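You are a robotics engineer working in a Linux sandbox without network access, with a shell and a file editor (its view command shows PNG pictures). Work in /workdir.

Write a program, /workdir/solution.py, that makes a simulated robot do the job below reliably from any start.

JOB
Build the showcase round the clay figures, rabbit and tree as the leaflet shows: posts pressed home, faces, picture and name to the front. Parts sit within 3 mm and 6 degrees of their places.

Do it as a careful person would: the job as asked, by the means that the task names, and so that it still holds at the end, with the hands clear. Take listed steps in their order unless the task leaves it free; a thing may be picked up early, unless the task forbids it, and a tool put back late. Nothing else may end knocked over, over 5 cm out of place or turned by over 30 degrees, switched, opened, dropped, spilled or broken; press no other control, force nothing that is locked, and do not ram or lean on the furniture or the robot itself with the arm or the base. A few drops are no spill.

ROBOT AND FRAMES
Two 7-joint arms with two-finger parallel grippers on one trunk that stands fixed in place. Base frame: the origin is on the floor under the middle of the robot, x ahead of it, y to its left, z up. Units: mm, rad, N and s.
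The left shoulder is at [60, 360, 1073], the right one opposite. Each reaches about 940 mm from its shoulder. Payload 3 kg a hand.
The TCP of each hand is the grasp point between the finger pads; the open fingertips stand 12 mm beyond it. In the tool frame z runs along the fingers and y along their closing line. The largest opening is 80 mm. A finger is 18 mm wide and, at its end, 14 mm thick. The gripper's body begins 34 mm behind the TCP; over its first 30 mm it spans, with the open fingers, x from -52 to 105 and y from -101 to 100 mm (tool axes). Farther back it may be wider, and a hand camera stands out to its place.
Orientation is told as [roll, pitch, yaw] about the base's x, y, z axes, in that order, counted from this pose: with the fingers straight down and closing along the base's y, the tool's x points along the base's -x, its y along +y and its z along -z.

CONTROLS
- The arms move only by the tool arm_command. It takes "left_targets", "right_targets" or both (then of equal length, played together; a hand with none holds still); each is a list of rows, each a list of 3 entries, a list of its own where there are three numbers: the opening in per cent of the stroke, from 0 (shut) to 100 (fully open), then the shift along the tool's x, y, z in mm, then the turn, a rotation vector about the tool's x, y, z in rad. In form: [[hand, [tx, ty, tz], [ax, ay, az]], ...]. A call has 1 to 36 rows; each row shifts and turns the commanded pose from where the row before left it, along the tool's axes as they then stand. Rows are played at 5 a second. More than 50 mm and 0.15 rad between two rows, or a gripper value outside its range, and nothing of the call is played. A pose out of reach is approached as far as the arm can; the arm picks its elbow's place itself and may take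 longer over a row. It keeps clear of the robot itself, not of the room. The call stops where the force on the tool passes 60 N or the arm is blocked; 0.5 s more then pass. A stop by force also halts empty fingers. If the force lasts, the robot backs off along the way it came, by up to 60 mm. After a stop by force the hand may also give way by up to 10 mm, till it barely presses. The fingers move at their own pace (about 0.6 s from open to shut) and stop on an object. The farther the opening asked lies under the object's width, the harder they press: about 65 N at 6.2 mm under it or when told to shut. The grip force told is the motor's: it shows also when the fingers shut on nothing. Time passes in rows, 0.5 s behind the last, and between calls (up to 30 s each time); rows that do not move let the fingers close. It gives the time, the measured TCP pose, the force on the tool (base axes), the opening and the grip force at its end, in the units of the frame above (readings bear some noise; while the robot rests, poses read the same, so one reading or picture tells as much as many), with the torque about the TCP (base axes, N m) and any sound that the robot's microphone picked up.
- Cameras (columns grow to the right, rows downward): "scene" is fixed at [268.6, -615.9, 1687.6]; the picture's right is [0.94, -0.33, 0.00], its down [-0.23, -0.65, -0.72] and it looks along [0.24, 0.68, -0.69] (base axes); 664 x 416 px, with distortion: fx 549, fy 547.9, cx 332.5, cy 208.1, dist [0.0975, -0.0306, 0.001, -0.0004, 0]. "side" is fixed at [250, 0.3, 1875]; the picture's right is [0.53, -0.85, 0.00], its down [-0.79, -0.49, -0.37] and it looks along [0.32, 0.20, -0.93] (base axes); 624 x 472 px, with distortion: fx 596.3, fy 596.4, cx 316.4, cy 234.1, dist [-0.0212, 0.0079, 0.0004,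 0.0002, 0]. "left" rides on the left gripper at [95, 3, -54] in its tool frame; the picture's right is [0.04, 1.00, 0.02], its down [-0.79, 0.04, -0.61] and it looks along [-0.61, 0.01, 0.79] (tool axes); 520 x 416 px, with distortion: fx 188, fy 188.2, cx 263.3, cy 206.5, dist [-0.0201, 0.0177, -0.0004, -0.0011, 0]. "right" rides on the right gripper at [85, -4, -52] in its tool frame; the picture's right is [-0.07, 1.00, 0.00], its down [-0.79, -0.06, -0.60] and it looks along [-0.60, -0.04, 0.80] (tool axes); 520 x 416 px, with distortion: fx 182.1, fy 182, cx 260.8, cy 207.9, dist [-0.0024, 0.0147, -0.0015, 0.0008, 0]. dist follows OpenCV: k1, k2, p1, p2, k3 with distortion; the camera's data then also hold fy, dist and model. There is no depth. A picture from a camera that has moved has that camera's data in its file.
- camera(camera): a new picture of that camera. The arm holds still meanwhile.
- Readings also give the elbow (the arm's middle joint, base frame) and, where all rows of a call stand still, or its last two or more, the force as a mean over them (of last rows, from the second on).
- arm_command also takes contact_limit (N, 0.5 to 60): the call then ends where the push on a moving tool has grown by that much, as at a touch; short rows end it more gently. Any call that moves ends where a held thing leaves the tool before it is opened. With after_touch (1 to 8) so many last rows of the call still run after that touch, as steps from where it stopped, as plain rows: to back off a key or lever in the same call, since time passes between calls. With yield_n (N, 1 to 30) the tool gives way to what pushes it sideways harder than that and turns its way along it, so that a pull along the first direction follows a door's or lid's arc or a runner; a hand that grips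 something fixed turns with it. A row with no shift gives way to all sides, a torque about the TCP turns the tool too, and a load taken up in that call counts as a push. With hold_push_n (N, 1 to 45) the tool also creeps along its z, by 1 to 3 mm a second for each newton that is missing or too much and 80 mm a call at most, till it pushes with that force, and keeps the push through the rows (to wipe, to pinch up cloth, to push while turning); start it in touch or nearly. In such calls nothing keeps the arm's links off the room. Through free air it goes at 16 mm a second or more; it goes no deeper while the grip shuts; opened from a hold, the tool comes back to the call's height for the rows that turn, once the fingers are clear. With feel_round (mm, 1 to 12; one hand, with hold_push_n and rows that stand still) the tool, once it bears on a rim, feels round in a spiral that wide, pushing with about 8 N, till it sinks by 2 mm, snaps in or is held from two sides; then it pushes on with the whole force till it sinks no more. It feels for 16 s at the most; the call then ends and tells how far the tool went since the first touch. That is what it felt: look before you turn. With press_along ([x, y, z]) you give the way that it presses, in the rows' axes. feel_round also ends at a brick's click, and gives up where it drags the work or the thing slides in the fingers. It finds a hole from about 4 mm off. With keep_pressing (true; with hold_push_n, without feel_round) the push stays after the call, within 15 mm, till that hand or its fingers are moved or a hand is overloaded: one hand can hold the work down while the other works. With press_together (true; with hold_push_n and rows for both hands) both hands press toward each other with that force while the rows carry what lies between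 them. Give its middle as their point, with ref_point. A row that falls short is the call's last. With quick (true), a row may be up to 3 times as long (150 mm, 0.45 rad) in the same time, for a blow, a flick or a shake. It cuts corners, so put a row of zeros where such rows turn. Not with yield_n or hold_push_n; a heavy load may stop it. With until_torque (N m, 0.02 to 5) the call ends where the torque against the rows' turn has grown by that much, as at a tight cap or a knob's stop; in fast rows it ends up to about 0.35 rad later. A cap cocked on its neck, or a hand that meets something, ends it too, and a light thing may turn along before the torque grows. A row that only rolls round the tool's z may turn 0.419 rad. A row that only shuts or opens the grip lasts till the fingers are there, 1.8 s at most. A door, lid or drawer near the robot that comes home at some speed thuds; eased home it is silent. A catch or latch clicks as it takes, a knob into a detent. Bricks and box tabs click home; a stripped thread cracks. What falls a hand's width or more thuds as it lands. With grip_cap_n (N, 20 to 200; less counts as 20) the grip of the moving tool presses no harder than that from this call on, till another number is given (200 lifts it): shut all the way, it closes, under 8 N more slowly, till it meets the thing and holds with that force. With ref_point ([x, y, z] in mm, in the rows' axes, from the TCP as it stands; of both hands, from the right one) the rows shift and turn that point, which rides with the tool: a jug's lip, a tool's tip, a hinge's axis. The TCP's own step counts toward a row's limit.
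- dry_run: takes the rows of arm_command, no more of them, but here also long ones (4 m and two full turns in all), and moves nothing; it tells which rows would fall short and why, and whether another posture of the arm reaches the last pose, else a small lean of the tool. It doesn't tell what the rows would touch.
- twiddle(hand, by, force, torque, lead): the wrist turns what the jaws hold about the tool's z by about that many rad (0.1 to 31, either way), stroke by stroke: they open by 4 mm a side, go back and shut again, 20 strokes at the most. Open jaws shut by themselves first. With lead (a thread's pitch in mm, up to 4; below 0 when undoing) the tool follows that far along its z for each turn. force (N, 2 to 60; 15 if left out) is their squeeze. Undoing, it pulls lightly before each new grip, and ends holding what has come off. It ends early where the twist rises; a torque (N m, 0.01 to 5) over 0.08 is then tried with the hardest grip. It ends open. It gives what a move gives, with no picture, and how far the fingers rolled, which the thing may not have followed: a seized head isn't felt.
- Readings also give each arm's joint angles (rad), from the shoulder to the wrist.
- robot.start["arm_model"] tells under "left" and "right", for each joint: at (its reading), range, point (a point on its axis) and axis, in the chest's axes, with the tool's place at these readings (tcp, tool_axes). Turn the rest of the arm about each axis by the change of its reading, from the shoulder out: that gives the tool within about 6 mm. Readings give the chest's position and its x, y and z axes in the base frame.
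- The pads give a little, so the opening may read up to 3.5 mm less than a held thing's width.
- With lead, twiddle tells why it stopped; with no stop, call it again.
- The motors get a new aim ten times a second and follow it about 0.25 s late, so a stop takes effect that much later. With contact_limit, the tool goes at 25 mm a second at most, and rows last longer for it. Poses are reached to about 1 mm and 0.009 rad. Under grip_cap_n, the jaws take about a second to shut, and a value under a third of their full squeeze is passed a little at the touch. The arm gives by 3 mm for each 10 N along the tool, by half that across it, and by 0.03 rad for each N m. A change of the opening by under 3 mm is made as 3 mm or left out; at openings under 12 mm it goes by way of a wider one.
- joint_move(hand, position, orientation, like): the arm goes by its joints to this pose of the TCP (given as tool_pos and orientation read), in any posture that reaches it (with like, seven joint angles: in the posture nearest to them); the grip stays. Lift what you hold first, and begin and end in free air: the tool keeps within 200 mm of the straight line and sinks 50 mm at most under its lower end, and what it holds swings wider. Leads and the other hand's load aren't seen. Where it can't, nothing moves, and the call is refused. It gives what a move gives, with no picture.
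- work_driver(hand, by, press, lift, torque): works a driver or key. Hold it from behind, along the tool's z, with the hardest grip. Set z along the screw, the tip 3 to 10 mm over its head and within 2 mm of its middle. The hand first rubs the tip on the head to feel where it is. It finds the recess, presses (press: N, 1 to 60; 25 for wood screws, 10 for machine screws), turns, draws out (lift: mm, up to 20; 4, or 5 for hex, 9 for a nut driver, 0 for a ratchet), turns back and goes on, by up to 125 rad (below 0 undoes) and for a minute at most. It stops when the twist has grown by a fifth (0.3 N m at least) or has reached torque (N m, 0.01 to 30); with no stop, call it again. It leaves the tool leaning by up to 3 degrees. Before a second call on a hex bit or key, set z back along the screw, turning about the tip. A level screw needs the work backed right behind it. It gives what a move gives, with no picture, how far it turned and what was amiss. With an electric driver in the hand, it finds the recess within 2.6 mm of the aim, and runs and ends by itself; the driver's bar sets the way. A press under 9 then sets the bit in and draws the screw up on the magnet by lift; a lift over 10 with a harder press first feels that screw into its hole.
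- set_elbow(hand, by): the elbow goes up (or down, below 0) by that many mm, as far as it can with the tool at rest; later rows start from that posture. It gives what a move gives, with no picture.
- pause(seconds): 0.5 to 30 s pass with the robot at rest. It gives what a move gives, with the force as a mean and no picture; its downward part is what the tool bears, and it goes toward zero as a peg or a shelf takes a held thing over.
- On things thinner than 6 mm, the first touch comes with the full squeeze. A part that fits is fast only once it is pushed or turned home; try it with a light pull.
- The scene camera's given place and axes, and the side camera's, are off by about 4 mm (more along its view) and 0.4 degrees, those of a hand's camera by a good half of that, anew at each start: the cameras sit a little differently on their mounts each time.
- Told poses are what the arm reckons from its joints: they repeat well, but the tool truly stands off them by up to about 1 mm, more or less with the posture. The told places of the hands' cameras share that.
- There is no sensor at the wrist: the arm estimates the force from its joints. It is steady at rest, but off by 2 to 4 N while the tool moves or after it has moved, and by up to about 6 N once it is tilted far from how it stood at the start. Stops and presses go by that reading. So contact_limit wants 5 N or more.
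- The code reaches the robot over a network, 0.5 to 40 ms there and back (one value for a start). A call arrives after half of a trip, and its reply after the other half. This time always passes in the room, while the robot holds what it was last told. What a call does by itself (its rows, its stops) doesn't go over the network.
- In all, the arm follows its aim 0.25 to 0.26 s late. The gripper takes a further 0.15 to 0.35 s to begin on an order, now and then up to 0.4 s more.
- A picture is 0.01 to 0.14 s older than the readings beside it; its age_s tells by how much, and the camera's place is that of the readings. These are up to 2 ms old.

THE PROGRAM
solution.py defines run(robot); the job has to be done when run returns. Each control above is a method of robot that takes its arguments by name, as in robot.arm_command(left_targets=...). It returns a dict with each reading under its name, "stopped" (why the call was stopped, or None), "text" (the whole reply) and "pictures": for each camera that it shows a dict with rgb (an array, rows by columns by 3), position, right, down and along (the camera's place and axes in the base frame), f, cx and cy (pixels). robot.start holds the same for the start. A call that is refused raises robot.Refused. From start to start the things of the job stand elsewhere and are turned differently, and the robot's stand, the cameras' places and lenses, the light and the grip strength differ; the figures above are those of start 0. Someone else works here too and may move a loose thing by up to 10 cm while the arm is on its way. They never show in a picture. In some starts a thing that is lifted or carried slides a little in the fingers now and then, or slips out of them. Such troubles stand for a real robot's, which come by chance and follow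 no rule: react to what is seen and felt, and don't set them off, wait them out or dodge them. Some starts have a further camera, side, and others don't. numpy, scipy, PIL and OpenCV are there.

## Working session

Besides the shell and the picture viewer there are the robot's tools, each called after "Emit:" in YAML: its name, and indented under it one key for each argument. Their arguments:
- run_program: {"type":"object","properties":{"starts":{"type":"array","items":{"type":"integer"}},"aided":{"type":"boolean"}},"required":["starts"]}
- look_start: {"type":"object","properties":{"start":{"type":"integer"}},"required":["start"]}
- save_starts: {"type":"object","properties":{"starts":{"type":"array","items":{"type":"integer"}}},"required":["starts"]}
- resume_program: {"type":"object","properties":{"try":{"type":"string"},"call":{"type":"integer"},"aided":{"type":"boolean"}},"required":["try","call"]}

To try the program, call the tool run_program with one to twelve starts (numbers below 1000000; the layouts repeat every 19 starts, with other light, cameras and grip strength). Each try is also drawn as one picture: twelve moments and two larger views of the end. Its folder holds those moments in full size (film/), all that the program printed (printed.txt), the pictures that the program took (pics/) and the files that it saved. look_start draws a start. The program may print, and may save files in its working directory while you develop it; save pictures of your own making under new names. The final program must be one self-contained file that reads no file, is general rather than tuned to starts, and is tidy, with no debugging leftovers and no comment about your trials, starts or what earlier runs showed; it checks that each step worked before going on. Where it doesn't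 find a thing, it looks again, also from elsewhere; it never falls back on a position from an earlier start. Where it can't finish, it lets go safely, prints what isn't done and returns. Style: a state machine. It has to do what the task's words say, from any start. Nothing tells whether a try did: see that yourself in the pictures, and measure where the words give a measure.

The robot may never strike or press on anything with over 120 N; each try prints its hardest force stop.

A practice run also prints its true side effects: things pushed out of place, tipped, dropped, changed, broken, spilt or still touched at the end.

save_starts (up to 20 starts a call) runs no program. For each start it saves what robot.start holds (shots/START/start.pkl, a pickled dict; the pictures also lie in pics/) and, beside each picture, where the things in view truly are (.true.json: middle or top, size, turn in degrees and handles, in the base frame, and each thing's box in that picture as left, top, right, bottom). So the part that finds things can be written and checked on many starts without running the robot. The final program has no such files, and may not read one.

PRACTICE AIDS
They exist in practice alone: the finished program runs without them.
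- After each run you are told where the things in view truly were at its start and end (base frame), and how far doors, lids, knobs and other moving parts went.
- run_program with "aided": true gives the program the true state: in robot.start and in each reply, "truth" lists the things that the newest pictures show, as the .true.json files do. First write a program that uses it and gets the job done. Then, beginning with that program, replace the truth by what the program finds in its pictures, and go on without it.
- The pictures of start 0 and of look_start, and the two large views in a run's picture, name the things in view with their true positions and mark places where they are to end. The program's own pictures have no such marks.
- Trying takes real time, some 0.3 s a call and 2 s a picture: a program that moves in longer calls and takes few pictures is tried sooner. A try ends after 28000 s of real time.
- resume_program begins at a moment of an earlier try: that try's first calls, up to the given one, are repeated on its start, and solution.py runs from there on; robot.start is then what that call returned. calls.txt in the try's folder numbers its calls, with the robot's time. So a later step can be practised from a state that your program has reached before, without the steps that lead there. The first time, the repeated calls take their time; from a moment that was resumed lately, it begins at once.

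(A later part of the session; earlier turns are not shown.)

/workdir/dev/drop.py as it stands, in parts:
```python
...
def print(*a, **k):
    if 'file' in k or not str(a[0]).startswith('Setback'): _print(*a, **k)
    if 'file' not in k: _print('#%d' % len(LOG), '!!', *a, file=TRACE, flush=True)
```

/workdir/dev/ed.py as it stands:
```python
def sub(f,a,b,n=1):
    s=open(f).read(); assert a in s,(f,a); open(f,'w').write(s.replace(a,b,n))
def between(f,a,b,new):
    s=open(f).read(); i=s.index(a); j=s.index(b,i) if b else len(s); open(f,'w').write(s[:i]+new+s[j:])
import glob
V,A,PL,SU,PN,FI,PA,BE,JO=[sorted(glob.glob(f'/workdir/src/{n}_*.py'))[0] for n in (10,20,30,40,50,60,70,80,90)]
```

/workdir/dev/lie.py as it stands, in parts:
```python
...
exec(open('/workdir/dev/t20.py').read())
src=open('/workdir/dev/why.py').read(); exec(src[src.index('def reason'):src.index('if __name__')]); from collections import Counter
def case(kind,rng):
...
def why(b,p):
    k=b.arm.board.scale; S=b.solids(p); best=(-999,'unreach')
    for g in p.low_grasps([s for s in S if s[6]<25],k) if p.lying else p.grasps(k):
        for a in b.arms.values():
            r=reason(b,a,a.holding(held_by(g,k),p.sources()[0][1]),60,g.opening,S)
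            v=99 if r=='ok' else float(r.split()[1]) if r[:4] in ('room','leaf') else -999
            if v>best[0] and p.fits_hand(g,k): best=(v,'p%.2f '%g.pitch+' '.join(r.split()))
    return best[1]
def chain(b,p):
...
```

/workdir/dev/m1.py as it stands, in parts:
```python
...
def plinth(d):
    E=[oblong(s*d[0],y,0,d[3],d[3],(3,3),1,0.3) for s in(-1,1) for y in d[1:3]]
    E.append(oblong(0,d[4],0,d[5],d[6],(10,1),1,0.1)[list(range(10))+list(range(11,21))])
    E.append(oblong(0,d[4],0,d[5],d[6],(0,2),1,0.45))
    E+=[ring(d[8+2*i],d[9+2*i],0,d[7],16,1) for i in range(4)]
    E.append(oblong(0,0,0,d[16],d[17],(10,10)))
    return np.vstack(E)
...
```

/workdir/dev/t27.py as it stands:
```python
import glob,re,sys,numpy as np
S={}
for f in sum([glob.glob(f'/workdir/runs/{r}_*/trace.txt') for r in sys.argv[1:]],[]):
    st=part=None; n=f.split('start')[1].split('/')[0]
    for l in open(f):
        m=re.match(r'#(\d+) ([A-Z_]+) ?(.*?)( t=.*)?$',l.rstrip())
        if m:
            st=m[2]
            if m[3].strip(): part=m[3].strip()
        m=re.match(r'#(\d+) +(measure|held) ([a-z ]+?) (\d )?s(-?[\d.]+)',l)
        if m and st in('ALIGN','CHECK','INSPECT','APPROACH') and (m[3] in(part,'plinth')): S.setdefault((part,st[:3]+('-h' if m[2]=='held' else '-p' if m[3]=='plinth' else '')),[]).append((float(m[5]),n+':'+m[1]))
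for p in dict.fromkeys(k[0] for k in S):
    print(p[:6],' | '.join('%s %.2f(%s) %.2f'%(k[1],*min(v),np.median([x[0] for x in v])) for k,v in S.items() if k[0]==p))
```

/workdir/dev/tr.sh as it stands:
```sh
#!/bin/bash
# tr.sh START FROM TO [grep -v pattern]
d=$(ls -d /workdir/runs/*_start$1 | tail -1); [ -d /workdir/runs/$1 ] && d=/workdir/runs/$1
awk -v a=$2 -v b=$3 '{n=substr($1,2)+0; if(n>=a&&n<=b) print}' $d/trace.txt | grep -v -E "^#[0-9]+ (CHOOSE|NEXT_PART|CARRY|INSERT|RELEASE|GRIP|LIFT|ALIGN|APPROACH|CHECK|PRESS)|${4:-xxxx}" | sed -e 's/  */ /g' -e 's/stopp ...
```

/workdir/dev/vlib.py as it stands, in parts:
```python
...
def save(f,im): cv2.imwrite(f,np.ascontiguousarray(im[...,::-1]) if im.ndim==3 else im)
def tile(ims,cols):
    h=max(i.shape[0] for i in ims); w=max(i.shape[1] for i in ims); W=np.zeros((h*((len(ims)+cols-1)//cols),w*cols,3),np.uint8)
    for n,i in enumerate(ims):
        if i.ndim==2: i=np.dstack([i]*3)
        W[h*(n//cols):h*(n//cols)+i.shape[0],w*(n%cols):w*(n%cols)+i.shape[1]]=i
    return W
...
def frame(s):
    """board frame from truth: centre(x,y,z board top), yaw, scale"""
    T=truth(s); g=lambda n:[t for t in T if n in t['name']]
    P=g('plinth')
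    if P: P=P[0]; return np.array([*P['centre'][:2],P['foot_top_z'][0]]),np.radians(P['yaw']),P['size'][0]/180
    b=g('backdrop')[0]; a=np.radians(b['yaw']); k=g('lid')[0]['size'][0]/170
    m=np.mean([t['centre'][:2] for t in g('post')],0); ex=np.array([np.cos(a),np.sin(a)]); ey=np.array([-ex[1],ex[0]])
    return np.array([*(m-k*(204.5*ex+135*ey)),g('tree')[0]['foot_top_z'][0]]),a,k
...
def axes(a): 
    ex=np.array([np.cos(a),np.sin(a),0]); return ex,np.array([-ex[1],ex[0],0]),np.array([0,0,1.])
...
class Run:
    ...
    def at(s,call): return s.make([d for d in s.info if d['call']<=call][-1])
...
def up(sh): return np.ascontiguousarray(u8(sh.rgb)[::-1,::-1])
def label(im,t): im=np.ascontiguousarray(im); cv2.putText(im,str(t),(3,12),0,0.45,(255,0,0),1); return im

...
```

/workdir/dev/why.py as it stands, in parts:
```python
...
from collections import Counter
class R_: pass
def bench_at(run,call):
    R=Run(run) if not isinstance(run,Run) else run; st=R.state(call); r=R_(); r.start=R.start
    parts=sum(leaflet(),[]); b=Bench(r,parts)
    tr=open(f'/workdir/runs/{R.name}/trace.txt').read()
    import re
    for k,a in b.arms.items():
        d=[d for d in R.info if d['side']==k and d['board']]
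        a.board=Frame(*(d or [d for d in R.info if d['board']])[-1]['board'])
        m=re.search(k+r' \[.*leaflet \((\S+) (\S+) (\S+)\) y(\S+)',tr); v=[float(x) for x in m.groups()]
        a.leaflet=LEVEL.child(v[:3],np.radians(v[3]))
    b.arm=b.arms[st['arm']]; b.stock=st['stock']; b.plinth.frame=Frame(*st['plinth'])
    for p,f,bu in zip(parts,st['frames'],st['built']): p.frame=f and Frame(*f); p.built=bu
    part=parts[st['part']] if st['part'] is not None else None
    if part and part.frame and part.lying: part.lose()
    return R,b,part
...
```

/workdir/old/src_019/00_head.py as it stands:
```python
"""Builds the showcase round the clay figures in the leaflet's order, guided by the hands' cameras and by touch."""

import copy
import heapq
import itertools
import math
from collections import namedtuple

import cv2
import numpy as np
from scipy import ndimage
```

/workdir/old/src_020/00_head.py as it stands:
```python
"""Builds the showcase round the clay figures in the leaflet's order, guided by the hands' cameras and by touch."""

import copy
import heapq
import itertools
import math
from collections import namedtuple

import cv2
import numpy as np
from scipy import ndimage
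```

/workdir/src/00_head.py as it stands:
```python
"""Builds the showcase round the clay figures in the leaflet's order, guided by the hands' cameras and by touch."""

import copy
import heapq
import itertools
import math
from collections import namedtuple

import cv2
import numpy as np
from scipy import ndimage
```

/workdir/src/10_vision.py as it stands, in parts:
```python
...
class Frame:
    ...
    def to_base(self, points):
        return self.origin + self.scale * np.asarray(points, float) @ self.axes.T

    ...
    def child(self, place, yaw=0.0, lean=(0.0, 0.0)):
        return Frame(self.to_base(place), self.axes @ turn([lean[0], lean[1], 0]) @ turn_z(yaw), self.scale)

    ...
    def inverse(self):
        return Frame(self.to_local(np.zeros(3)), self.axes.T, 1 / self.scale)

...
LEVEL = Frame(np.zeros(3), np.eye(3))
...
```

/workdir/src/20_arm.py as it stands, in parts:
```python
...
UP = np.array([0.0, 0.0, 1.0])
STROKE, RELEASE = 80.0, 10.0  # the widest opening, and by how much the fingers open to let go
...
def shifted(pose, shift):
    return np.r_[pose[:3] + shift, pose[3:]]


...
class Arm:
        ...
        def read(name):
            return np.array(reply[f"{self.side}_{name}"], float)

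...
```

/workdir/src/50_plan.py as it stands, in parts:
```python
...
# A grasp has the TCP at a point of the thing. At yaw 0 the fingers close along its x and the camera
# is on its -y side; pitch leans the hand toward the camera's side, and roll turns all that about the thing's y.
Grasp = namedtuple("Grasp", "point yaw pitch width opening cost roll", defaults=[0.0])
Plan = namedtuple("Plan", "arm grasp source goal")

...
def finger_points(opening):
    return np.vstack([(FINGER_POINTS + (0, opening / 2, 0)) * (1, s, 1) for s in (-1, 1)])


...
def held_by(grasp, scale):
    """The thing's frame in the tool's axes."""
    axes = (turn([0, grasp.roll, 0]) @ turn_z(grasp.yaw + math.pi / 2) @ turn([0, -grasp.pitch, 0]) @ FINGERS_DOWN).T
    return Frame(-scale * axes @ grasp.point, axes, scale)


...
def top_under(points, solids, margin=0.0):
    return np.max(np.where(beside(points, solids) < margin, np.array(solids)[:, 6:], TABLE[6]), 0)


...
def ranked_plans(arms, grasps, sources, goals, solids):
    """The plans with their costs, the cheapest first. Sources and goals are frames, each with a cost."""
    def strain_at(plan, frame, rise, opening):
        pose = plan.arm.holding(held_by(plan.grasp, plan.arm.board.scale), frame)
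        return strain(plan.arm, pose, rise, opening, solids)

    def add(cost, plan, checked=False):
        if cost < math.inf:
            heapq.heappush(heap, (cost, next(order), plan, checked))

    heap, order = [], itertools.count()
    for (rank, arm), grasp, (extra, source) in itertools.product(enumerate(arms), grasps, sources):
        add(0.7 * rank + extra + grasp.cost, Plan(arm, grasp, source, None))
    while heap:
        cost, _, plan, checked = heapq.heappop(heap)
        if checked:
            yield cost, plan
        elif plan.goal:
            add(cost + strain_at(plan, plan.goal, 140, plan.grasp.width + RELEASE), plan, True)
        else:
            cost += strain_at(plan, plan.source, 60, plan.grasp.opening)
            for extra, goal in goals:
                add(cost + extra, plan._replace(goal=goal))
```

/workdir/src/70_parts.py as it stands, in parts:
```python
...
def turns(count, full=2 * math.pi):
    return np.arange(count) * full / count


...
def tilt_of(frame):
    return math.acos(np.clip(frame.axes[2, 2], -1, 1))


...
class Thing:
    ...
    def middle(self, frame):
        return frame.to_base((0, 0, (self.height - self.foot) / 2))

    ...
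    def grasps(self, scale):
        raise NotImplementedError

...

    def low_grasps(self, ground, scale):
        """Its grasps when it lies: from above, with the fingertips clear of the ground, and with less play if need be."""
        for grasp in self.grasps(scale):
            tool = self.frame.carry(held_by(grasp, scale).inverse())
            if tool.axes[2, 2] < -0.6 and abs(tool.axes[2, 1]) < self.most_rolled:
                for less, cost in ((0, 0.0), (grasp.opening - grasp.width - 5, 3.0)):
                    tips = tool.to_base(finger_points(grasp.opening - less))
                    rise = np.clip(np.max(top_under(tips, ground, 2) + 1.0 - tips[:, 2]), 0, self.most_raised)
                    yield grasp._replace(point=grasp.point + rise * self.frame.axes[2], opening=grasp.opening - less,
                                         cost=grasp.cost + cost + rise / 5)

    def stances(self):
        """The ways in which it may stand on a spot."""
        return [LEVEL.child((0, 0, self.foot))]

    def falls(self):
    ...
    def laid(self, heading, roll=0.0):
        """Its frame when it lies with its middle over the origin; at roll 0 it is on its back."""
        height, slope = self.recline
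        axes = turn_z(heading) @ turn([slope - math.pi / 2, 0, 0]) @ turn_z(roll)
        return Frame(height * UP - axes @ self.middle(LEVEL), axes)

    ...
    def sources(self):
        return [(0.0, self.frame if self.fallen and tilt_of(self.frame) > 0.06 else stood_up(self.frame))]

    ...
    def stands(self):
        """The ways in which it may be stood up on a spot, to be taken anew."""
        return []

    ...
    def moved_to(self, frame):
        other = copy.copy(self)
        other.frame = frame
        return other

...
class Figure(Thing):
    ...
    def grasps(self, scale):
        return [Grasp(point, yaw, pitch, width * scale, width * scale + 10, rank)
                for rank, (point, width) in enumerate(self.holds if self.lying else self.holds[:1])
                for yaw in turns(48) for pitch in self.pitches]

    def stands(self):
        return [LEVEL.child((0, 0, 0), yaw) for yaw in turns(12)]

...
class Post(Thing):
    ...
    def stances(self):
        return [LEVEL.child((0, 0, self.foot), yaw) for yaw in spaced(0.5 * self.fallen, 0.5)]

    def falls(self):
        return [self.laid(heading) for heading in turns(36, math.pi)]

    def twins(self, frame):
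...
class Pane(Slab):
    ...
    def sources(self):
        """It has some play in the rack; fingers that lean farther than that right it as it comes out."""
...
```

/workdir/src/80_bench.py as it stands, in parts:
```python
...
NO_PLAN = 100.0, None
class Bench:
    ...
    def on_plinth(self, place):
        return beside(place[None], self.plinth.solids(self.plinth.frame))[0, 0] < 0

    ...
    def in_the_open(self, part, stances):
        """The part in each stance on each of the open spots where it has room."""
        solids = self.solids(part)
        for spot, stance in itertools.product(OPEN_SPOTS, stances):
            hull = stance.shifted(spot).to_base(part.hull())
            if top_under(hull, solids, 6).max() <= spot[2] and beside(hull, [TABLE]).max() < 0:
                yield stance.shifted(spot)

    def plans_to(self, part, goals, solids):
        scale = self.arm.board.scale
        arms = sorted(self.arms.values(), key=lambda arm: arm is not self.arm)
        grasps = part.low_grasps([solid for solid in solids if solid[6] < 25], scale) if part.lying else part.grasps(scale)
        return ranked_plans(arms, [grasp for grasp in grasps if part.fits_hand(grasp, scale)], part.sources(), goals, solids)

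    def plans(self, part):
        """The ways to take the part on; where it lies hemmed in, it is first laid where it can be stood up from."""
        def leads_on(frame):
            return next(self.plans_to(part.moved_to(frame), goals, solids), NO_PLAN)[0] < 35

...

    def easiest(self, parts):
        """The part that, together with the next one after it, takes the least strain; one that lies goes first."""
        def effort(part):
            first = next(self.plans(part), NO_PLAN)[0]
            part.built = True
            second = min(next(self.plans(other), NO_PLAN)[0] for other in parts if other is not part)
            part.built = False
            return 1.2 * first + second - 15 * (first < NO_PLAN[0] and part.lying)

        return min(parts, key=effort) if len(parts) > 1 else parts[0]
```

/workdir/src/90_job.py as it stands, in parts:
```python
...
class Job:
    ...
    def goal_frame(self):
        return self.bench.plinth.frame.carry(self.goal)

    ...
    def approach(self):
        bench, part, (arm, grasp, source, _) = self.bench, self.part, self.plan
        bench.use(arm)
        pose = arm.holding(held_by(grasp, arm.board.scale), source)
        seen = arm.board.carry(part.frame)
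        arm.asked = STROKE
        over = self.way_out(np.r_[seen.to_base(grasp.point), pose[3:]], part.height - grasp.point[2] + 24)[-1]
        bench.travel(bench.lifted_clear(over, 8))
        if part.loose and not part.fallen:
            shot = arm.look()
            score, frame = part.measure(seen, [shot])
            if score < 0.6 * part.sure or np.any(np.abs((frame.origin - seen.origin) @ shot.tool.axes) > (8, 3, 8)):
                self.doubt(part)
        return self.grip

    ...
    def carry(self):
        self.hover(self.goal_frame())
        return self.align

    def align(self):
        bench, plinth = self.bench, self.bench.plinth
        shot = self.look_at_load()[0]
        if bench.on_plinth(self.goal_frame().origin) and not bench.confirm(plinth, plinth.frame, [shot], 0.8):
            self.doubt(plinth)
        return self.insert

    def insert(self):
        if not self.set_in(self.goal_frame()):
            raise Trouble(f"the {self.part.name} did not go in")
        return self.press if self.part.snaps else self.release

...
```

```bash
cd /workdir
ls runs/021_start361; for s in 361 362 364 366 372 373; do echo == $s; grep -E "!!|DROP|60 N|force on" runs/021_start$s/trace.txt | grep -v "(dropped" | cut -c1-150 | sed -e 's/!! Setback: //' -e 's/  */ /g' | awk '{k=$0; sub(/^#[0-9]+ /,"",k); if(k!=p) print; p=k}'; done
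```

```text
calls.txt
film
film.png
log.pkl
pics
printed.txt
solution.py
trace.txt
== 361
#82 DROP rabbit [-202.18 -58.5 147.4 ] thud
#135 the rabbit was not found
#338 !! SKIP rabbit
#469 DROP post [167.86 105.33 250.66] thud
#494 the fingers met something beside the post
#534 play 55 h-4.26 [-160.93 -132.74 3.34] F [-0.4 -0.8 6. ] g 15.1 stopped in row 15 (right hand): the force on the tool passed its limit a
#802 DROP name plate [206.14 60.76 142.39] thud
#877 !! The showcase is built.
#877 !! cpu 554 calls 877 shots 287
== 362
#125 DROP purple figure [-139.97 -34.23 189.88] thud
#310 the pink figure was not found
#407 DROP post [125.55 127.03 220.77] thud
#673 the plinth seems to have been moved
#737 DROP name plate [206.34 51.47 142.02] thud
#813 !! The showcase is built.
#813 !! cpu 315 calls 813 shots 243
== 364
#123 DROP pink figure [-147.14 -45.78 179.69] thud
#291 DROP post [172.91 120.17 207.53] thud
#335 play 55 h-2.10 [-148.52 -131.21 -0.26] F [-2.4 -2.1 8.6] g 15.4 stopped in row 15 (right hand): the force on the tool passed its limit a
#573 DROP name plate [206.68 61.39 142.39] thud
#666 the name plate is not where it was put
#739 !! The showcase is built.
#739 !! cpu 210 calls 739 shots 206
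== 366
#52 DROP rabbit [-26.81 102.15 146.05] thud
#230 DROP post [124.97 125.8 218.78] None
#534 DROP name plate [205.77 76.35 141.7 ] None
#606 !! The showcase is built.
#606 !! cpu 140 calls 606 shots 173
== 372
#123 DROP purple figure [-239.53 -40.68 191.33] thud
#149 there is no room to take the purple figure
#319 !! SKIP purple figure
#338 DROP post [ 83.9 67. 244.06] thud
#529 play 55 h-1.55 [ -10.74 -132.07 1.39] F [-2.2 -0.2 7. ] g 14.6 stopped in row 13 (right hand): the force on the tool passed its limit a
#592 the post did not go in
#838 DROP name plate [208.58 43.87 141.9 ] thud
#858 there is no room to take the name plate
#942 !! Not done: name plate
#942 !! cpu 887 calls 942 shots 280
== 373
#165 DROP purple figure [-89.83 -19.79 191.67] thud
#266 DROP post [170.95 102.01 259.03] thud
#316 the post was not found
#516 !! Not done: post, post, post, backdrop, narrow pane, narrow pane, wide pane, lid, name plate
#516 !! cpu 489 calls 516 shots 192
```

```bash
cd /workdir && dev/tr.sh 362 255 335 "measure plinth|REVIEW|RECOVER|SCAN|s0.[0-1]|s-0|play" | cut -c1-140 | tail -22; dev/tr.sh 362 668 680 | head -8; python dev/moves.py 362 | grep pink | cut -c1-170;  echo; dev/tr.sh 373 262 318 "measure (plinth|rabbit|tree|p.*figure)|REVIEW|RECOVER|s0.[0-1]" | cut -c1-140; dev/tr.sh 372 560 570 | cut -c1-140
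cat > /tmp/a.py <<'E'
__name__='x'
exec(open('/workdir/dev/why.py').read())
ims=[label(up(Run(s).at(c)),'%d %d'%(s,c)) for s,c in ((373,277),(373,315),(372,146),(372,855))]
save('/workdir/v/a.png',tile(ims,2))
E
python /tmp/a.py
```

```text
#268 measure purple figure 4 s0.63 (0.3 2.6 17.4) y0.8 t0.0 d0.7 | true (-0.1 2.6 17.3) y2 t0
#280 measure pink figure 2 s0.31 (-77.7 72.2 22.0) y23.7 t0.0 d6.6 | LIES t92 err [ 204.7 -186.8 61.8]
#280 search pink figure s0.39 (-85.9 72.3 0.0) y15.8 t0.0 cpu 1 | LIES t92 err [ 205.5 -178.4 39.3]
#297 search pink figure s0.33 (47.2 67.0 -0.0) y-51.1 t0.0 cpu 2 | LIES t92 err [ 189.1 -313.3 39.3]
#301 INSPECT pink figure t=703
#310 !! Setback: the pink figure was not found
#317 measure rabbit 2 s0.61 (44.9 -12.2 17.0) y0.4 t0.0 d0.9 | true (44.4 -13.2 17.4) y-0 t0
#317 measure tree 2 s0.60 (44.9 32.8 17.0) y0.3 t0.0 d1.0 | true (44.4 32.8 17.3) y-167 t0
#317 measure purple figure 2 s0.61 (0.3 3.0 17.1) y1.4 t0.0 d0.9 | true (-0.1 2.6 17.3) y2 t0
#325 search pink figure s0.50 (-245.7 -102.8 5.4) y1.9 t96.3 cpu 15 | LIES t92 err [-0.1 -0.4 -0.7]
#325 INSPECT pink figure t=763
#333 fallen pink figure 4 s0.63 (-244.2 -102.7 3.0) y0.4 t92.1 d2.9 | LIES t92 err [-0.4 0.3 -0.1]
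#333 search pink figure s0.64 (-244.1 -102.7 2.9) y0.5 t92.0 cpu 6 | LIES t92 err [-0.4 0.3 -0.2]
#335 plan right [ 3.17 4.88 60.81] yaw 150 pitch 0.77 goal (-41.8 2.1 17.0) y150.0 t0.0 room [ 2.12 11.4 ] slack [47. 57.] twist [ 1.22 -2.7
#668 opening 21.3 of 21.6 force 32
#671 held lid s0.62 shift [ 0.99 0.05 -0.24] turn [-0.16 -0.52 -0.47] (206.0 -53.5 49.0) y148.9 t0.5 | true (205.4 -54.1 49.6) y149 t0
#671 opening 21.3 of 21.6 force 32
#672 opening 21.3 of 21.6 force 33
#673 held lid s0.60 shift [ 0.29 -0.03 -0.03] turn [-0.01 -0.15 0.09] (0.4 9.1 155.1) y179.9 t0.3 | true (-0.0 7.4 154.7) y180 t0
#673 measure plinth 1 s0.29 (0.3 -0.3 -0.2) y-0.2 t0.0 d0.3 | true (0.7 -0.5 0.7) y-0 t0
#673 !! Setback: the plinth seems to have been moved
#673 RECOVER 
362 pink clay figure #123-130 [-227.  -60.   40.] -> [-232. -141.    2.] yaw -147.0 -97.0 tilt 92 | purple figure lift ['carry', 'recover', 'review']
362 pink clay figure #182-192 [-232. -141.    2.] -> [-242. -141.    2.] yaw -97.0 -94.0 tilt 92 | purple figure inspect ['choose', 'approach', 'grip', 'lift']

#262 opening 15.2 of 15.3 force 42
#265 held post s0.58 shift [-1.02 -0.09 -0.53] turn [-0.03 0.33 0. ] (227.4 135.2 55.9) y-1.9 t0.3 | true (227.7 134.7 47.1) y178 t0
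#265 opening 15.2 of 15.3 force 42
#266 DROP post [170.95 102.01 259.03] thud
#267 !! Setback: the right arm did not get there (dropped post)
#274 SCAN 
#278 measure post 2 s0.66 (273.4 135.9 13.1) y-2.3 t0.2 d0.1 | true (272.5 134.4 4.2) y-180 t0
#278 measure post 2 s0.30 (177.4 133.9 13.2) y-5.1 t0.1 d3.5 | true (167.1 134.2 5.2) y-180 t15
#278 search post s0.43 (184.7 137.0 24.8) y11.6 t88.0 cpu 23 | true (167.1 134.2 5.2) y-180 t15
#278 search post s0.36 (153.4 171.5 -1.3) y4.3 t0.2 cpu 2 | true (167.1 134.2 5.2) y-180 t15
#282 measure post 2 s0.24 (152.9 176.6 -1.5) y8.4 t0.2 d4.9 | true (167.1 134.2 5.2) y-180 t15
#282 search post s0.57 (163.4 91.8 55.8) y171.6 t99.0 cpu 22 | true (167.1 134.2 5.2) y-180 t15
#282 search post s0.36 (157.9 114.1 24.8) y-6.4 t0.1 cpu 1 | true (167.1 134.2 5.2) y-180 t15
#286 measure post 2 s0.25 (156.8 121.1 24.1) y-11.5 t0.4 d6.8 | true (167.1 134.2 5.2) y-180 t15
#286 search post s0.42 (4.3 79.6 32.1) y7.5 t0.1 cpu 1 | true (77.2 61.3 12.6) y0 t0
#290 search post s0.34 (154.8 159.7 10.3) y2.2 t0.0 cpu 2 | true (167.1 134.2 5.2) y-180 t15
#295 search post s0.29 (-151.7 193.9 -2.4) y4.3 t0.1 cpu 2 | true (76.8 61.6 12.4) y0 t0
#299 search post s0.32 (125.5 114.8 24.3) y-3.0 t0.1 cpu 1 | true (166.9 134.9 5.1) y-180 t15
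#303 measure post 2 s0.24 (3.3 77.5 31.7) y13.1 t0.2 d2.2 | true (76.8 61.6 12.4) y0 t0
#303 search post s0.52 (162.2 135.8 13.7) y-2.9 t0.0 cpu 1 | true (166.9 134.9 5.1) y-180 t15
#308 search lid s0.66 (221.8 -40.8 8.7) y20.7 t0.2 cpu 6 | true (222.6 -40.8 10.5) y20 t0
#308 search name plate s0.66 (204.2 74.8 4.9) y-1.4 t0.1 cpu 5 | true (204.8 74.1 3.2) y-180 t0
#308 INSPECT post t=694
#316 fallen post 4 s0.25 (164.8 96.4 68.3) y179.3 t104.7 d93.7 | true (167.1 134.2 5.2) y-180 t15
#316 search post s0.36 (162.7 129.8 13.5) y-30.7 t0.3 cpu 1 | true (167.1 134.2 5.2) y-180 t15
#316 !! Setback: the post was not found
#561 play 15.0 h7.95 [-72.34 -48.43 108.81] F [2.8 0.5 1.6] g 14.7 stop 7 
#562 play 15.0 h7.85 [-72.85 -48.54 108.7 ] F [2.3 0.9 1. ] g 14.7 stop 5 
#564 play 15.0 h7.85 [-74.18 -49.36 108.7 ] F [1.6 2.1 0.5] g 14.7 stop 7 
#565 play 15.0 h7.85 [-74.3 -49.81 108.7 ] F [2.7 1.6 2. ] g 14.7 stop 5 
#567 play 15.0 h7.85 [-72.44 -50.49 108.7 ] F [0.8 1.2 0.6] g 14.7 stop 7 
#568 play 15.0 h7.75 [-72.51 -51.15 108.6 ] F [2. 2. 1.3] g 14.7 stop 5 
#570 play 15.0 h7.95 [-70.37 -49.62 108.81] F [2.9 2.2 1.9] g 14.6 stop 7 
```

View /workdir/v/a.png

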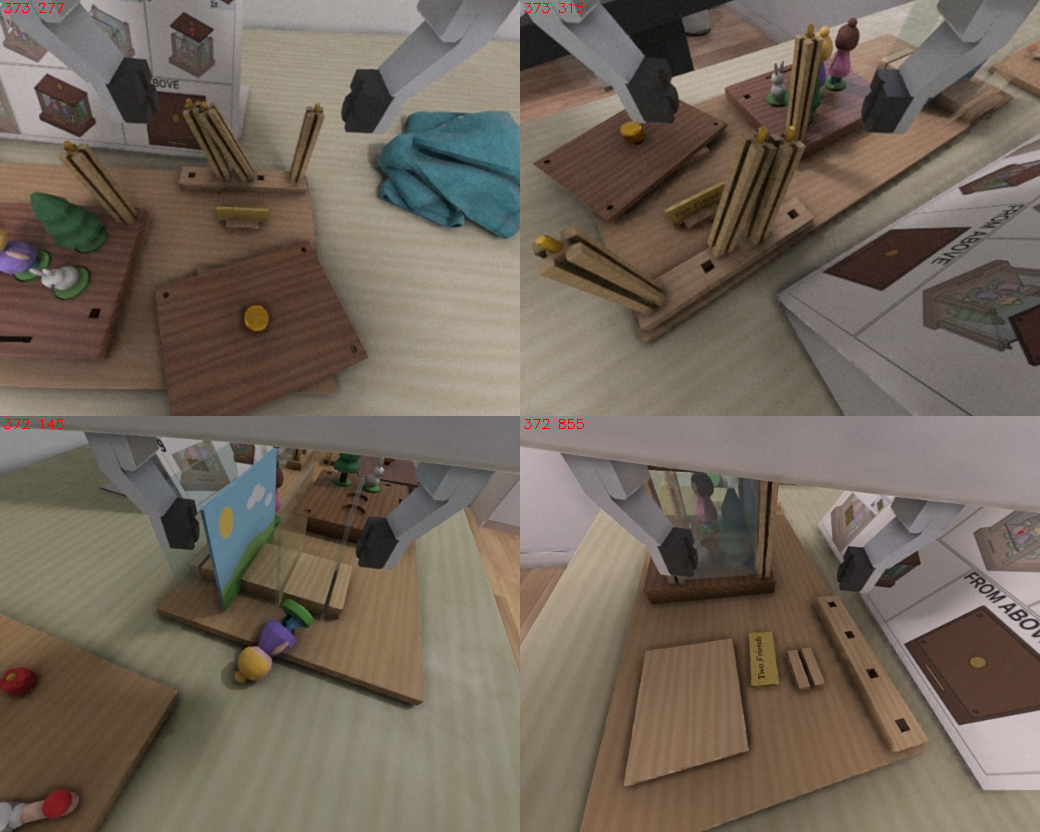

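```bash
cd /workdir && cat > /tmp/e.py <<'E'
exec(open('/workdir/dev/ed.py').read())
sub(JO,'return self.press if self.part.snaps else self.release','return self.press if self.part.snaps and self.bench.on_plinth(self.goal_frame().origin) else self.release')
sub(JO,'[shot], 0.8):','[shot], 0.7):')
sub(PN,'''about the thing's y.
Grasp = namedtuple("Grasp", "point yaw pitch width opening cost roll", defaults=[0.0])''','''about the thing's y.
# drag is how far the closing fingers shift the thing on the board.
Grasp = namedtuple("Grasp", "point yaw pitch width opening cost roll drag", defaults=[0.0, np.zeros(3)])''')
sub(PN,'Plan(arm, grasp, source, None))','Plan(arm, grasp, source.shifted(grasp.drag), None))')
between(PA,'''    def low_grasps(''','''    def stances(self):''','''    def low_grasps(self, ground, scale):
        """Its grasps when it lies: from above and clear of the ground; if need be with less play, or from one side."""
        for grasp in self.grasps(scale):
            tool = self.frame.carry(held_by(grasp, scale).inverse())
            if tool.axes[2, 2] > -0.6 or abs(tool.axes[2, 1]) > self.most_rolled:
                continue
            tight, wide = grasp.width + 5, min(grasp.width + 35, STROKE)
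            aside = (wide - tight) / 2 / scale * tool.axes[:, 1] * (1, 1, 0)
            for opening, side, cost in ((grasp.opening, 0, 0.0), (tight, 0, 3.0), (wide, 1, 6.0), (wide, -1, 6.0)):
                tips = tool.to_base(np.vstack([finger_points(opening), finger_points(tight)])) + side * aside
                rise = np.clip(np.max(top_under(tips, ground, 2) + 1.0 - tips[:, 2]), 0, self.most_raised)
                yield grasp._replace(point=grasp.point + rise * self.frame.axes[2], opening=opening, drag=side * aside,
                                     cost=grasp.cost + cost + rise / 5)

''')
sub(JO,'seen = arm.board.carry(part.frame)','seen = arm.board.carry(part.frame.shifted(grasp.drag))')
sub(PA,'''        return [self.laid(heading) for heading in turns(36, math.pi)]
''','''        """It may lie flat or lean on something."""
        leant = [LEVEL.child((0, 0, 8), heading).child((0, 0, 0), 0, (lean, 0))
                 for lean, count in ((0.25, 8), (0.55, 12), (0.9, 16), (1.25, 20)) for heading in turns(count)]
        return ([self.laid(heading) for heading in turns(30, math.pi)]
                + [frame.shifted(-self.middle(frame) * (1, 1, 0)) for frame in leant])
''')
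sub('/workdir/dev/lie.py','p.sources()[0][1]),60','p.sources()[0][1].shifted(g.drag)),60')
E
python /tmp/e.py; export OMP_NUM_THREADS=1; cat > dev/t31.py <<'E'
# t31.py START CALL ...: planner chain from a run's state
__name__='y'
exec(open('/workdir/dev/lie.py').read())
exec(src[src.index('class R_'):src.index('def reason')])
A=[int(x) for x in sys.argv[1:]]
for s,c in zip(A[::2],A[1::2]):
    R,b,p=bench_at(s,c); print(s,p.name,p.middle(p.frame),p.frame.axes[:,2],why(b,p)); t0=time.process_time(); print(chain(b,p),time.process_time()-t0)
E
python dev/t31.py 372 149 372 858; dev/tr.sh 372 540 560 "SCAN|play" | cut -c1-150;  dev/tr.sh 372 600 635 "SCAN|play|measure" | cut -c1-150
```

```text
372 purple figure [-289.42   35.28    8.5 ] [-0.85  0.35 -0.39] p1.23 room 1.0 [-620 360 0 300 300 0 50] pt [-21 -42 -47]
(True, ['l z24 p1.23>up-140', 'r z61 p0.00>up0']) 37.784981376000005
372 lid [184.38  38.53   2.2 ] [-0.14 -0.99 -0.  ] unreach
(False, []) 0.06545992999999584
#540 measure plinth 4 s0.76 (2.1 -0.4 0.1) y-0.1 t0.0 d0.6 | true (1.9 -0.5 -0.3) y0 t0
#540 fallen post 4 s0.67 (47.0 -131.4 -3.9) y89.6 t90.2 d4.2 | LIES t90 err [ 1. -0.4 0.4]
#541 plan right [ 2.05 -12.49 77.96] yaw 0 pitch 1.23 goal (-73.0 -40.2 22.0) y-0.1 t0.0 room [ 1.91 31.29] slack [124. 174.] twist [-0.04 -1.54]
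#546 opening 14.7 of 15.3 force 35
#549 held post s0.39 shift [ 1.17 -1. -3.86] turn [ 0.04 7.88 -0.13] (48.7 -132.9 52.2) y89.5 t97.8 | LIES t90 err [-2.7 -0.3 6.8]
#549 opening 14.7 of 15.3 force 35
#551 opening 14.7 of 15.3 force 35
#552 held post s0.48 shift [-0.51 -0.48 0.5 ] turn [ 0.04 -0.84 -0.13] (-70.5 -38.5 59.3) y-0.1 t0.7 | true (-69.4 -32.9 50.0) y87 t8
#552 measure plinth 1 s0.63 (1.7 -0.4 0.4) y0.0 t0.0 d0.5 | true (1.9 -0.5 -0.3) y0 t0
#602 REVIEW 
#610 search post s0.43 (311.5 227.5 13.1) y154.6 t87.8 cpu 18 | true (273.2 134.5 4.0) y-180 t0
#614 search post s0.76 (44.9 -127.2 -8.0) y90.3 t87.8 cpu 17 | LIES t90 err [ 0.6 -0.1 -1.6]
#614 INSPECT post t=1628
#622 fallen post 4 s0.69 (45.3 -127.7 -4.2) y90.2 t90.0 d3.7 | LIES t90 err [ 0.3 -0.4 0.3]
#622 search post s0.69 (45.2 -126.8 -4.1) y90.3 t89.8 cpu 1 | LIES t90 err [ 1.1 -0.5 0.5]
#623 plan right [ 2.32 -12.62 78.04] yaw 0 pitch 1.23 goal (-73.4 -39.0 22.0) y-0.3 t0.0 room [ 1.91 31.43] slack [125. 173.] twist [-0.03 -1.55]
#628 opening 14.7 of 15.3 force 35
#631 held post s0.47 shift [-0.64 -0.96 -1.12] turn [ 0.22 2.03 -0.48] (44.9 -125.6 41.5) y90.9 t91.9 | LIES t90 err [-0.9 0.6 1.3]
#631 opening 14.6 of 15.3 force 35
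#632 opening 14.6 of 15.3 force 35
#633 held post s0.54 shift [ 0.03 -0.41 0.29] turn [ 0.08 -0.55 -0.16] (-73.0 -37.5 58.3) y-0.2 t0.5 | true (-71.6 -37.7 46.9) y87 t2
```

```bash
cd /workdir && cat > /tmp/e.py <<'E'
exec(open('/workdir/dev/ed.py').read())
sub(PA,'''            for opening, side, cost in ((grasp''','''            upward = (UP - tool.axes[2, 1] * tool.axes[:, 1]) @ self.frame.axes / (1 - tool.axes[2, 1] ** 2)
            for opening, side, cost in ((grasp''')
sub(PA,'rise * self.frame.axes[2], opening','rise * upward, opening')
sub('/workdir/dev/why.py','''    for p,f,bu in zip(parts''','''    for c,n in re.findall(r'#(\\d+) !! SKIP (.*)',tr):
        if int(c)<=call and len(parts)>len(st['frames']): parts.remove([p for p in parts if p.name==n][0])
    for p,f,bu in zip(parts''')
E
python /tmp/e.py; export OMP_NUM_THREADS=1; python -m cProfile -s tottime dev/t31.py 372 858 | head -22 | cut -c1-150
```

```text
372 name plate [184.31  38.04   2.2 ] [-0.14 -0.99 -0.  ] p-2.26 ok
(True, ['r z17 p-2.15>bed210', 'r z16 p-1.10>up215', 'r z25 p0.75>up0']) 62.767389755
         56431616 function calls (56143555 primitive calls) in 71.238 seconds

   Ordered by: internal time

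   ncalls  tottime  percall  cumtime  percall filename:lineno(function)
   344288   19.119    0.000   19.636    0.000 50_plan.py:64(beside)
   327648   10.764    0.000   30.754    0.000 50_plan.py:81(gap_to)
   989301    4.527    0.000    4.527    0.000 {Rodrigues}
   364423    2.655    0.000    3.803    0.000 _index_tricks_impl.py:344(__getitem__)
  4591596    2.535    0.000    2.535    0.000 {built-in method numpy.array}
   182185    2.010    0.000    6.629    0.000 numeric.py:1556(cross)
   364364    1.812    0.000    6.765    0.000 20_arm.py:102(slack)
   910947    1.807    0.000    3.120    0.000 _linalg.py:2623(norm)
  1093110    1.701    0.000    2.633    0.000 numeric.py:1420(normalize_axis_tuple)
   435061    1.400    0.000    1.477    0.000 10_vision.py:32(to_base)
   206717    1.373    0.000    4.257    0.000 50_plan.py:58(held_by)
   546555    1.110    0.000    4.208    0.000 numeric.py:1482(moveaxis)
   264792    1.105    0.000    1.144    0.000 10_vision.py:35(to_local)
   393537    1.046    0.000    4.045    0.000 20_arm.py:18(axes_of)
   182184    0.889    0.000   13.234    0.000 20_arm.py:28(pose_of)
```

```bash
cd /workdir && cat > /tmp/e.py <<'E'
exec(open('/workdir/dev/ed.py').read())
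between(BE,'''        def leads_on(frame):''','''    def easiest(''','''        @functools.cache
        def leads_on(frame):
            return tilt_of(frame) < 0.8 or next(self.plans_to(part.moved_to(frame), goals, solids), NO_PLAN)[0] < 35

        if not part.frame:
            return iter(())
        solids, goals, beds = self.solids(part), part.goals(self.plinth.frame), []
        if part.lying:
            goals += [(12, stand) for stand in self.in_the_open(part, part.stands())]
            beds = [(20 + 2 * drop, bed.shifted(drop * UP)) for bed in self.in_the_open(part, part.beds()) for drop in (0, 5)]
        return (match for match in self.plans_to(part, goals + beds, solids) if leads_on(match[1].goal))

''')
sub('/workdir/src/00_head.py','import copy\n','import copy\nimport functools\n')
E
python /tmp/e.py; export OMP_NUM_THREADS=1;  (timeout 570 python dev/lie.py plate 30 2 > /tmp/l1.txt 2>&1 & (python dev/t31.py 372 858 372 149; python dev/t27.py $(ls runs | grep ^021)) > /tmp/l2.txt 2>&1; wait); cat /tmp/l1.txt /tmp/l2.txt | sed 's/  */ /g' | cut -c1-260
```

```text
NO 16 L5 name p [128. -15. 2.] ax-53 t90 [] p1.00 room -4.1 [210 -30 0 50 40 0 10] pt [ -9 -30 7]
plate [((False, 0), 1), ((True, 1), 1), ((True, 2), 9), ((True, 3), 17), ((True, 4), 2)] cpu mean 5 max 13
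372 name plate [184.31 38.04 2.2 ] [-0.14 -0.99 -0. ] p-2.26 ok
(True, ['r z17 p-2.15>bed210', 'r z16 p-1.10>up215', 'r z25 p0.75>up0']) 2.958527505000001
372 purple figure [-289.42 35.28 8.5 ] [-0.85 0.35 -0.39] p1.23 room 0.7 [-620 360 0 300 300 0 50] pt [-21 -42 -47]
(True, ['l z23 p1.23>up-140', 'r z61 p0.00>up0']) 2.3611075550000002
```

```bash
cd /workdir && dev/tr.sh 364 574 739 "measure plinth|REVIEW|RECOVER|SCAN|opening|INSPECT" | cut -c1-135; dev/tr.sh 361 480 495 "measure|REVIEW|RECOVER|SCAN|opening|INSPECT" | cut -c1-135
```

```text
#574 !! Setback: the right arm did not get there (dropped name plate)
#585 search name plate s0.66 (200.3 88.2 9.1) y7.5 t102.9 cpu 19 | LIES t111 err [-1. -0. 0.3]
#593 fallen name plate 4 s0.68 (200.2 89.0 7.8) y-173.1 t100.7 d1.5 front 0.16 | LIES t111 err [-0.1 0.2 -0.5]
#593 search name plate s0.67 (200.2 89.0 7.8) y6.8 t101.2 cpu 2 | LIES t111 err [-0.1 0.2 -0.6]
#594 plan right [ 0.27 16.21 10.97] yaw 180 pitch 1.80 goal (219.2 -39.2 12.0) y-135.0 t90.0 room [1.73 7.18] slack [ 20. 177.] twist [
#602 held name plate s0.37 shift [ 0.01 -0.03 0.97] turn [ 0.06 0.56 -0.04] (200.4 88.3 47.3) y-173.0 t101.3 | LIES t111 err [-0.8 -0.2
#604 held name plate s0.33 shift [-0.58 0.04 -2.86] turn [ 0.07 9.26 -0.04] (220.1 -40.7 43.0) y-135.1 t99.4 | LIES t99 err [-1.7 -2.3 
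#606 play 7.0 h3.16 [210. -30.14 25.4 ] F [1.1 0.4 4.5] g 58.9 
#607 play 7.0 h2.26 [209.76 -30.29 24.5 ] F [1.6 0.9 2.1] g 58.9 stop 4 
#608 play 7.0 h1.96 [209.61 -30.05 24.2 ] F [-0.2 -0.1 6.7] g 58.9 
#619 fallen name plate 4 s0.67 (216.7 -36.6 11.4) y-134.8 t88.2 d5.3 front 0.15 | LIES t90 err [-0.3 0. -0.1]
#620 plan right [-0.01 14.18 15.55] yaw 0 pitch -1.10 goal (215.0 -45.0 10.0) y157.6 t0.0 room [1.99 4.1 ] slack [204. 241.] twist [-0.
#628 held name plate s0.54 shift [-0.4 0. 0.3] turn [ 0.02 1.81 -0.02] (197.8 -19.1 52.2) y45.2 t90.0 | LIES t90 err [-0.1 0.3 0.2]
#630 held name plate s0.57 shift [ 0.94 0.01 -0.21] turn [-0.03 -0.95 0.03] (214.8 -44.7 37.0) y157.5 t1.0 | LIES t180 err [-0.5 0.3 1.
#632 play 7.0 h3.76 [209.82 -57.25 28.32] F [ 1.8 -2.2 2.5] g 58.6 
#633 play 7.0 h1.36 [209.8 -57.35 25.91] F [ 1.3 -2. 8.6] g 58.6 
#642 measure name plate 3 s0.70 (215.9 -45.1 10.4) y157.2 t0.3 d1.3 front 0.00 | LIES t180 err [0.2 0.2 0.4]
#643 plan right (0, 0, np.float64(22.75210923959054)) yaw 180 pitch -0.15 goal (215.0 -45.0 11.0) y-114.6 t25.8 room [19.72 14.61] slac
#645 measure name plate 1 s0.63 (216.0 -45.2 11.0) y157.5 t0.2 d0.6 front 0.04 | LIES t180 err [0.1 0.1 1. ]
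#652 held name plate s0.53 shift [-0.47 0.05 0.3 ] turn [-0.03 -0.63 -0. ] (215.7 -44.3 48.8) y157.4 t0.6 | LIES t180 err [-0.2 -0.4 -0
#654 held name plate s0.60 shift [-0.51 0.01 0.1 ] turn [ 0.02 -0.12 -0.02] (213.9 -45.0 35.9) y-114.5 t25.9 | LIES t155 err [-0.3 0.6 
#656 play 7.0 h1.96 [225.65 -49.72 33.53] F [0.6 0.2 1.8] g 59.2 
#657 play 7.0 h-0.54 [225.38 -49.56 31.03] F [0.4 0.1 4.8] g 59.2 
#666 measure name plate 3 s0.19 (216.1 -45.5 11.8) y-115.2 t25.5 d1.4 front -0.12 | LIES t90 err [ 1.7 6.4 11.5]
#666 !! Setback: the name plate is not where it was put
#677 search name plate s0.69 (239.4 -55.6 11.3) y67.4 t92.9 cpu 19 | LIES t90 err [ 0.3 -0.2 -1.3]
#685 fallen name plate 4 s0.70 (239.3 -56.1 12.3) y65.7 t90.3 d1.1 front 0.89 | LIES t90 err [ 0.1 -0.3 0.2]
#685 search name plate s0.70 (239.3 -56.1 12.2) y65.7 t90.1 cpu 1 | LIES t90 err [ 0.1 -0.3 0.2]
#687 plan left [ 0.06 -13.05 15.03] yaw 180 pitch -1.23 goal (215.0 -45.0 10.0) y0.0 t0.0 room [2.01 4.59] slack [101. 149.] twist [-0.
#690 play 7.0 [226.06 -51.32 23.99] F [ 0.5 -0.8 2. ] g 73.6 stop 16
#696 held name plate s0.59 shift [-0.6 -0.02 1.35] turn [-0.04 0.34 0.04] (239.7 -56.9 50.7) y65.8 t89.8 | LIES t90 err [-0.7 -0.4 -1. 
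#698 held name plate s0.57 shift [ 1.46 0.03 -0.73] turn [-0.02 -1.56 0.01] (214.9 -45.9 37.3) y-0.2 t1.6 | true (214.4 -46.0 36.6) y0 
#700 play 7.0 h4.10 [215.32 -58.08 28.49] F [-0.7 -0.2 -1.8] g 58.6 
#701 play 7.0 h1.20 [215.33 -57.56 25.58] F [-0.8 0.5 3.7] g 58.6 
#711 measure name plate 3 s0.67 (215.1 -46.0 10.3) y-0.2 t0.4 d0.8 front 0.33 | true (215.4 -46.2 10.5) y0 t0
#712 plan left (0, 0, np.float64(24.452692811594268)) yaw 0 pitch 0.75 goal (0.8 -62.2 15.0) y0.4 t0.0 room [18.75 5. ] slack [145. 308
#714 measure name plate 1 s0.68 (215.1 -44.5 9.6) y-0.5 t0.2 d1.6 front 0.41 | true (215.4 -46.2 10.5) y0 t0
#721 held name plate s0.61 shift [-0.72 0.04 0.7 ] turn [-0.02 -0.78 0. ] (214.8 -44.2 50.5) y-0.2 t0.8 | true (214.3 -46.0 50.6) y0 t0
#723 held name plate s0.66 shift [ 1.07 -0.02 -1.04] turn [ 0.02 -0.83 -0.01] (0.5 -74.8 48.5) y0.4 t1.0 | true (0.4 -74.9 47.4) y1 t1
#725 play 7.0 h10.75 [ 1.06 -73.25 50.18] F [-1.7 0.7 0.2] g 59.2 
#728 play 7.0 h0.95 [ 1.32 -61.32 40.36] F [-0.9 0.8 1.1] g 59.2 stop 7 
#729 play 7.0 h0.95 [ 1.42 -61.34 40.36] F [-0.6 0.9 0.7] g 59.2 stop 4 
#738 measure name plate 3 s0.50 (1.8 -59.8 15.3) y0.4 t0.1 d2.0 front 0.10 | true (1.2 -61.7 15.3) y1 t0
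#738 FINISH 
#739 !! The showcase is built.
#739 !! cpu 210 calls 739 shots 206
#481 search post s0.67 (96.3 18.0 11.1) y137.8 t92.7 cpu 18 | LIES t90 err [-0.2 3.3 1.3]
#489 fallen post 4 s0.67 (162.7 92.9 7.2) y137.3 t89.1 d1.1 | LIES t90 err [1.9 2.5 0.4]
#489 search post s0.64 (97.4 17.4 8.0) y137.5 t89.8 cpu 1 | LIES t90 err [-1. 1. 0.6]
#490 plan right [ 4.63 -12.15 32.2 ] yaw 0 pitch 1.57 goal (-91.0 -135.0 -4.0) y90.0 t90.0 room [ 1.19 12.62] slack [100. 88.] twist [1
#493 play 7.0 [141.87 69.99 33.02] F [0.3 0.1 0.8] g 21.3 stop 20
#494 play 7.0 [141.87 69.99 32.92] F [ 0. -0.5 0.4] g 21.3 stop 3 
#494 !! Setback: the fingers met something beside the post
```

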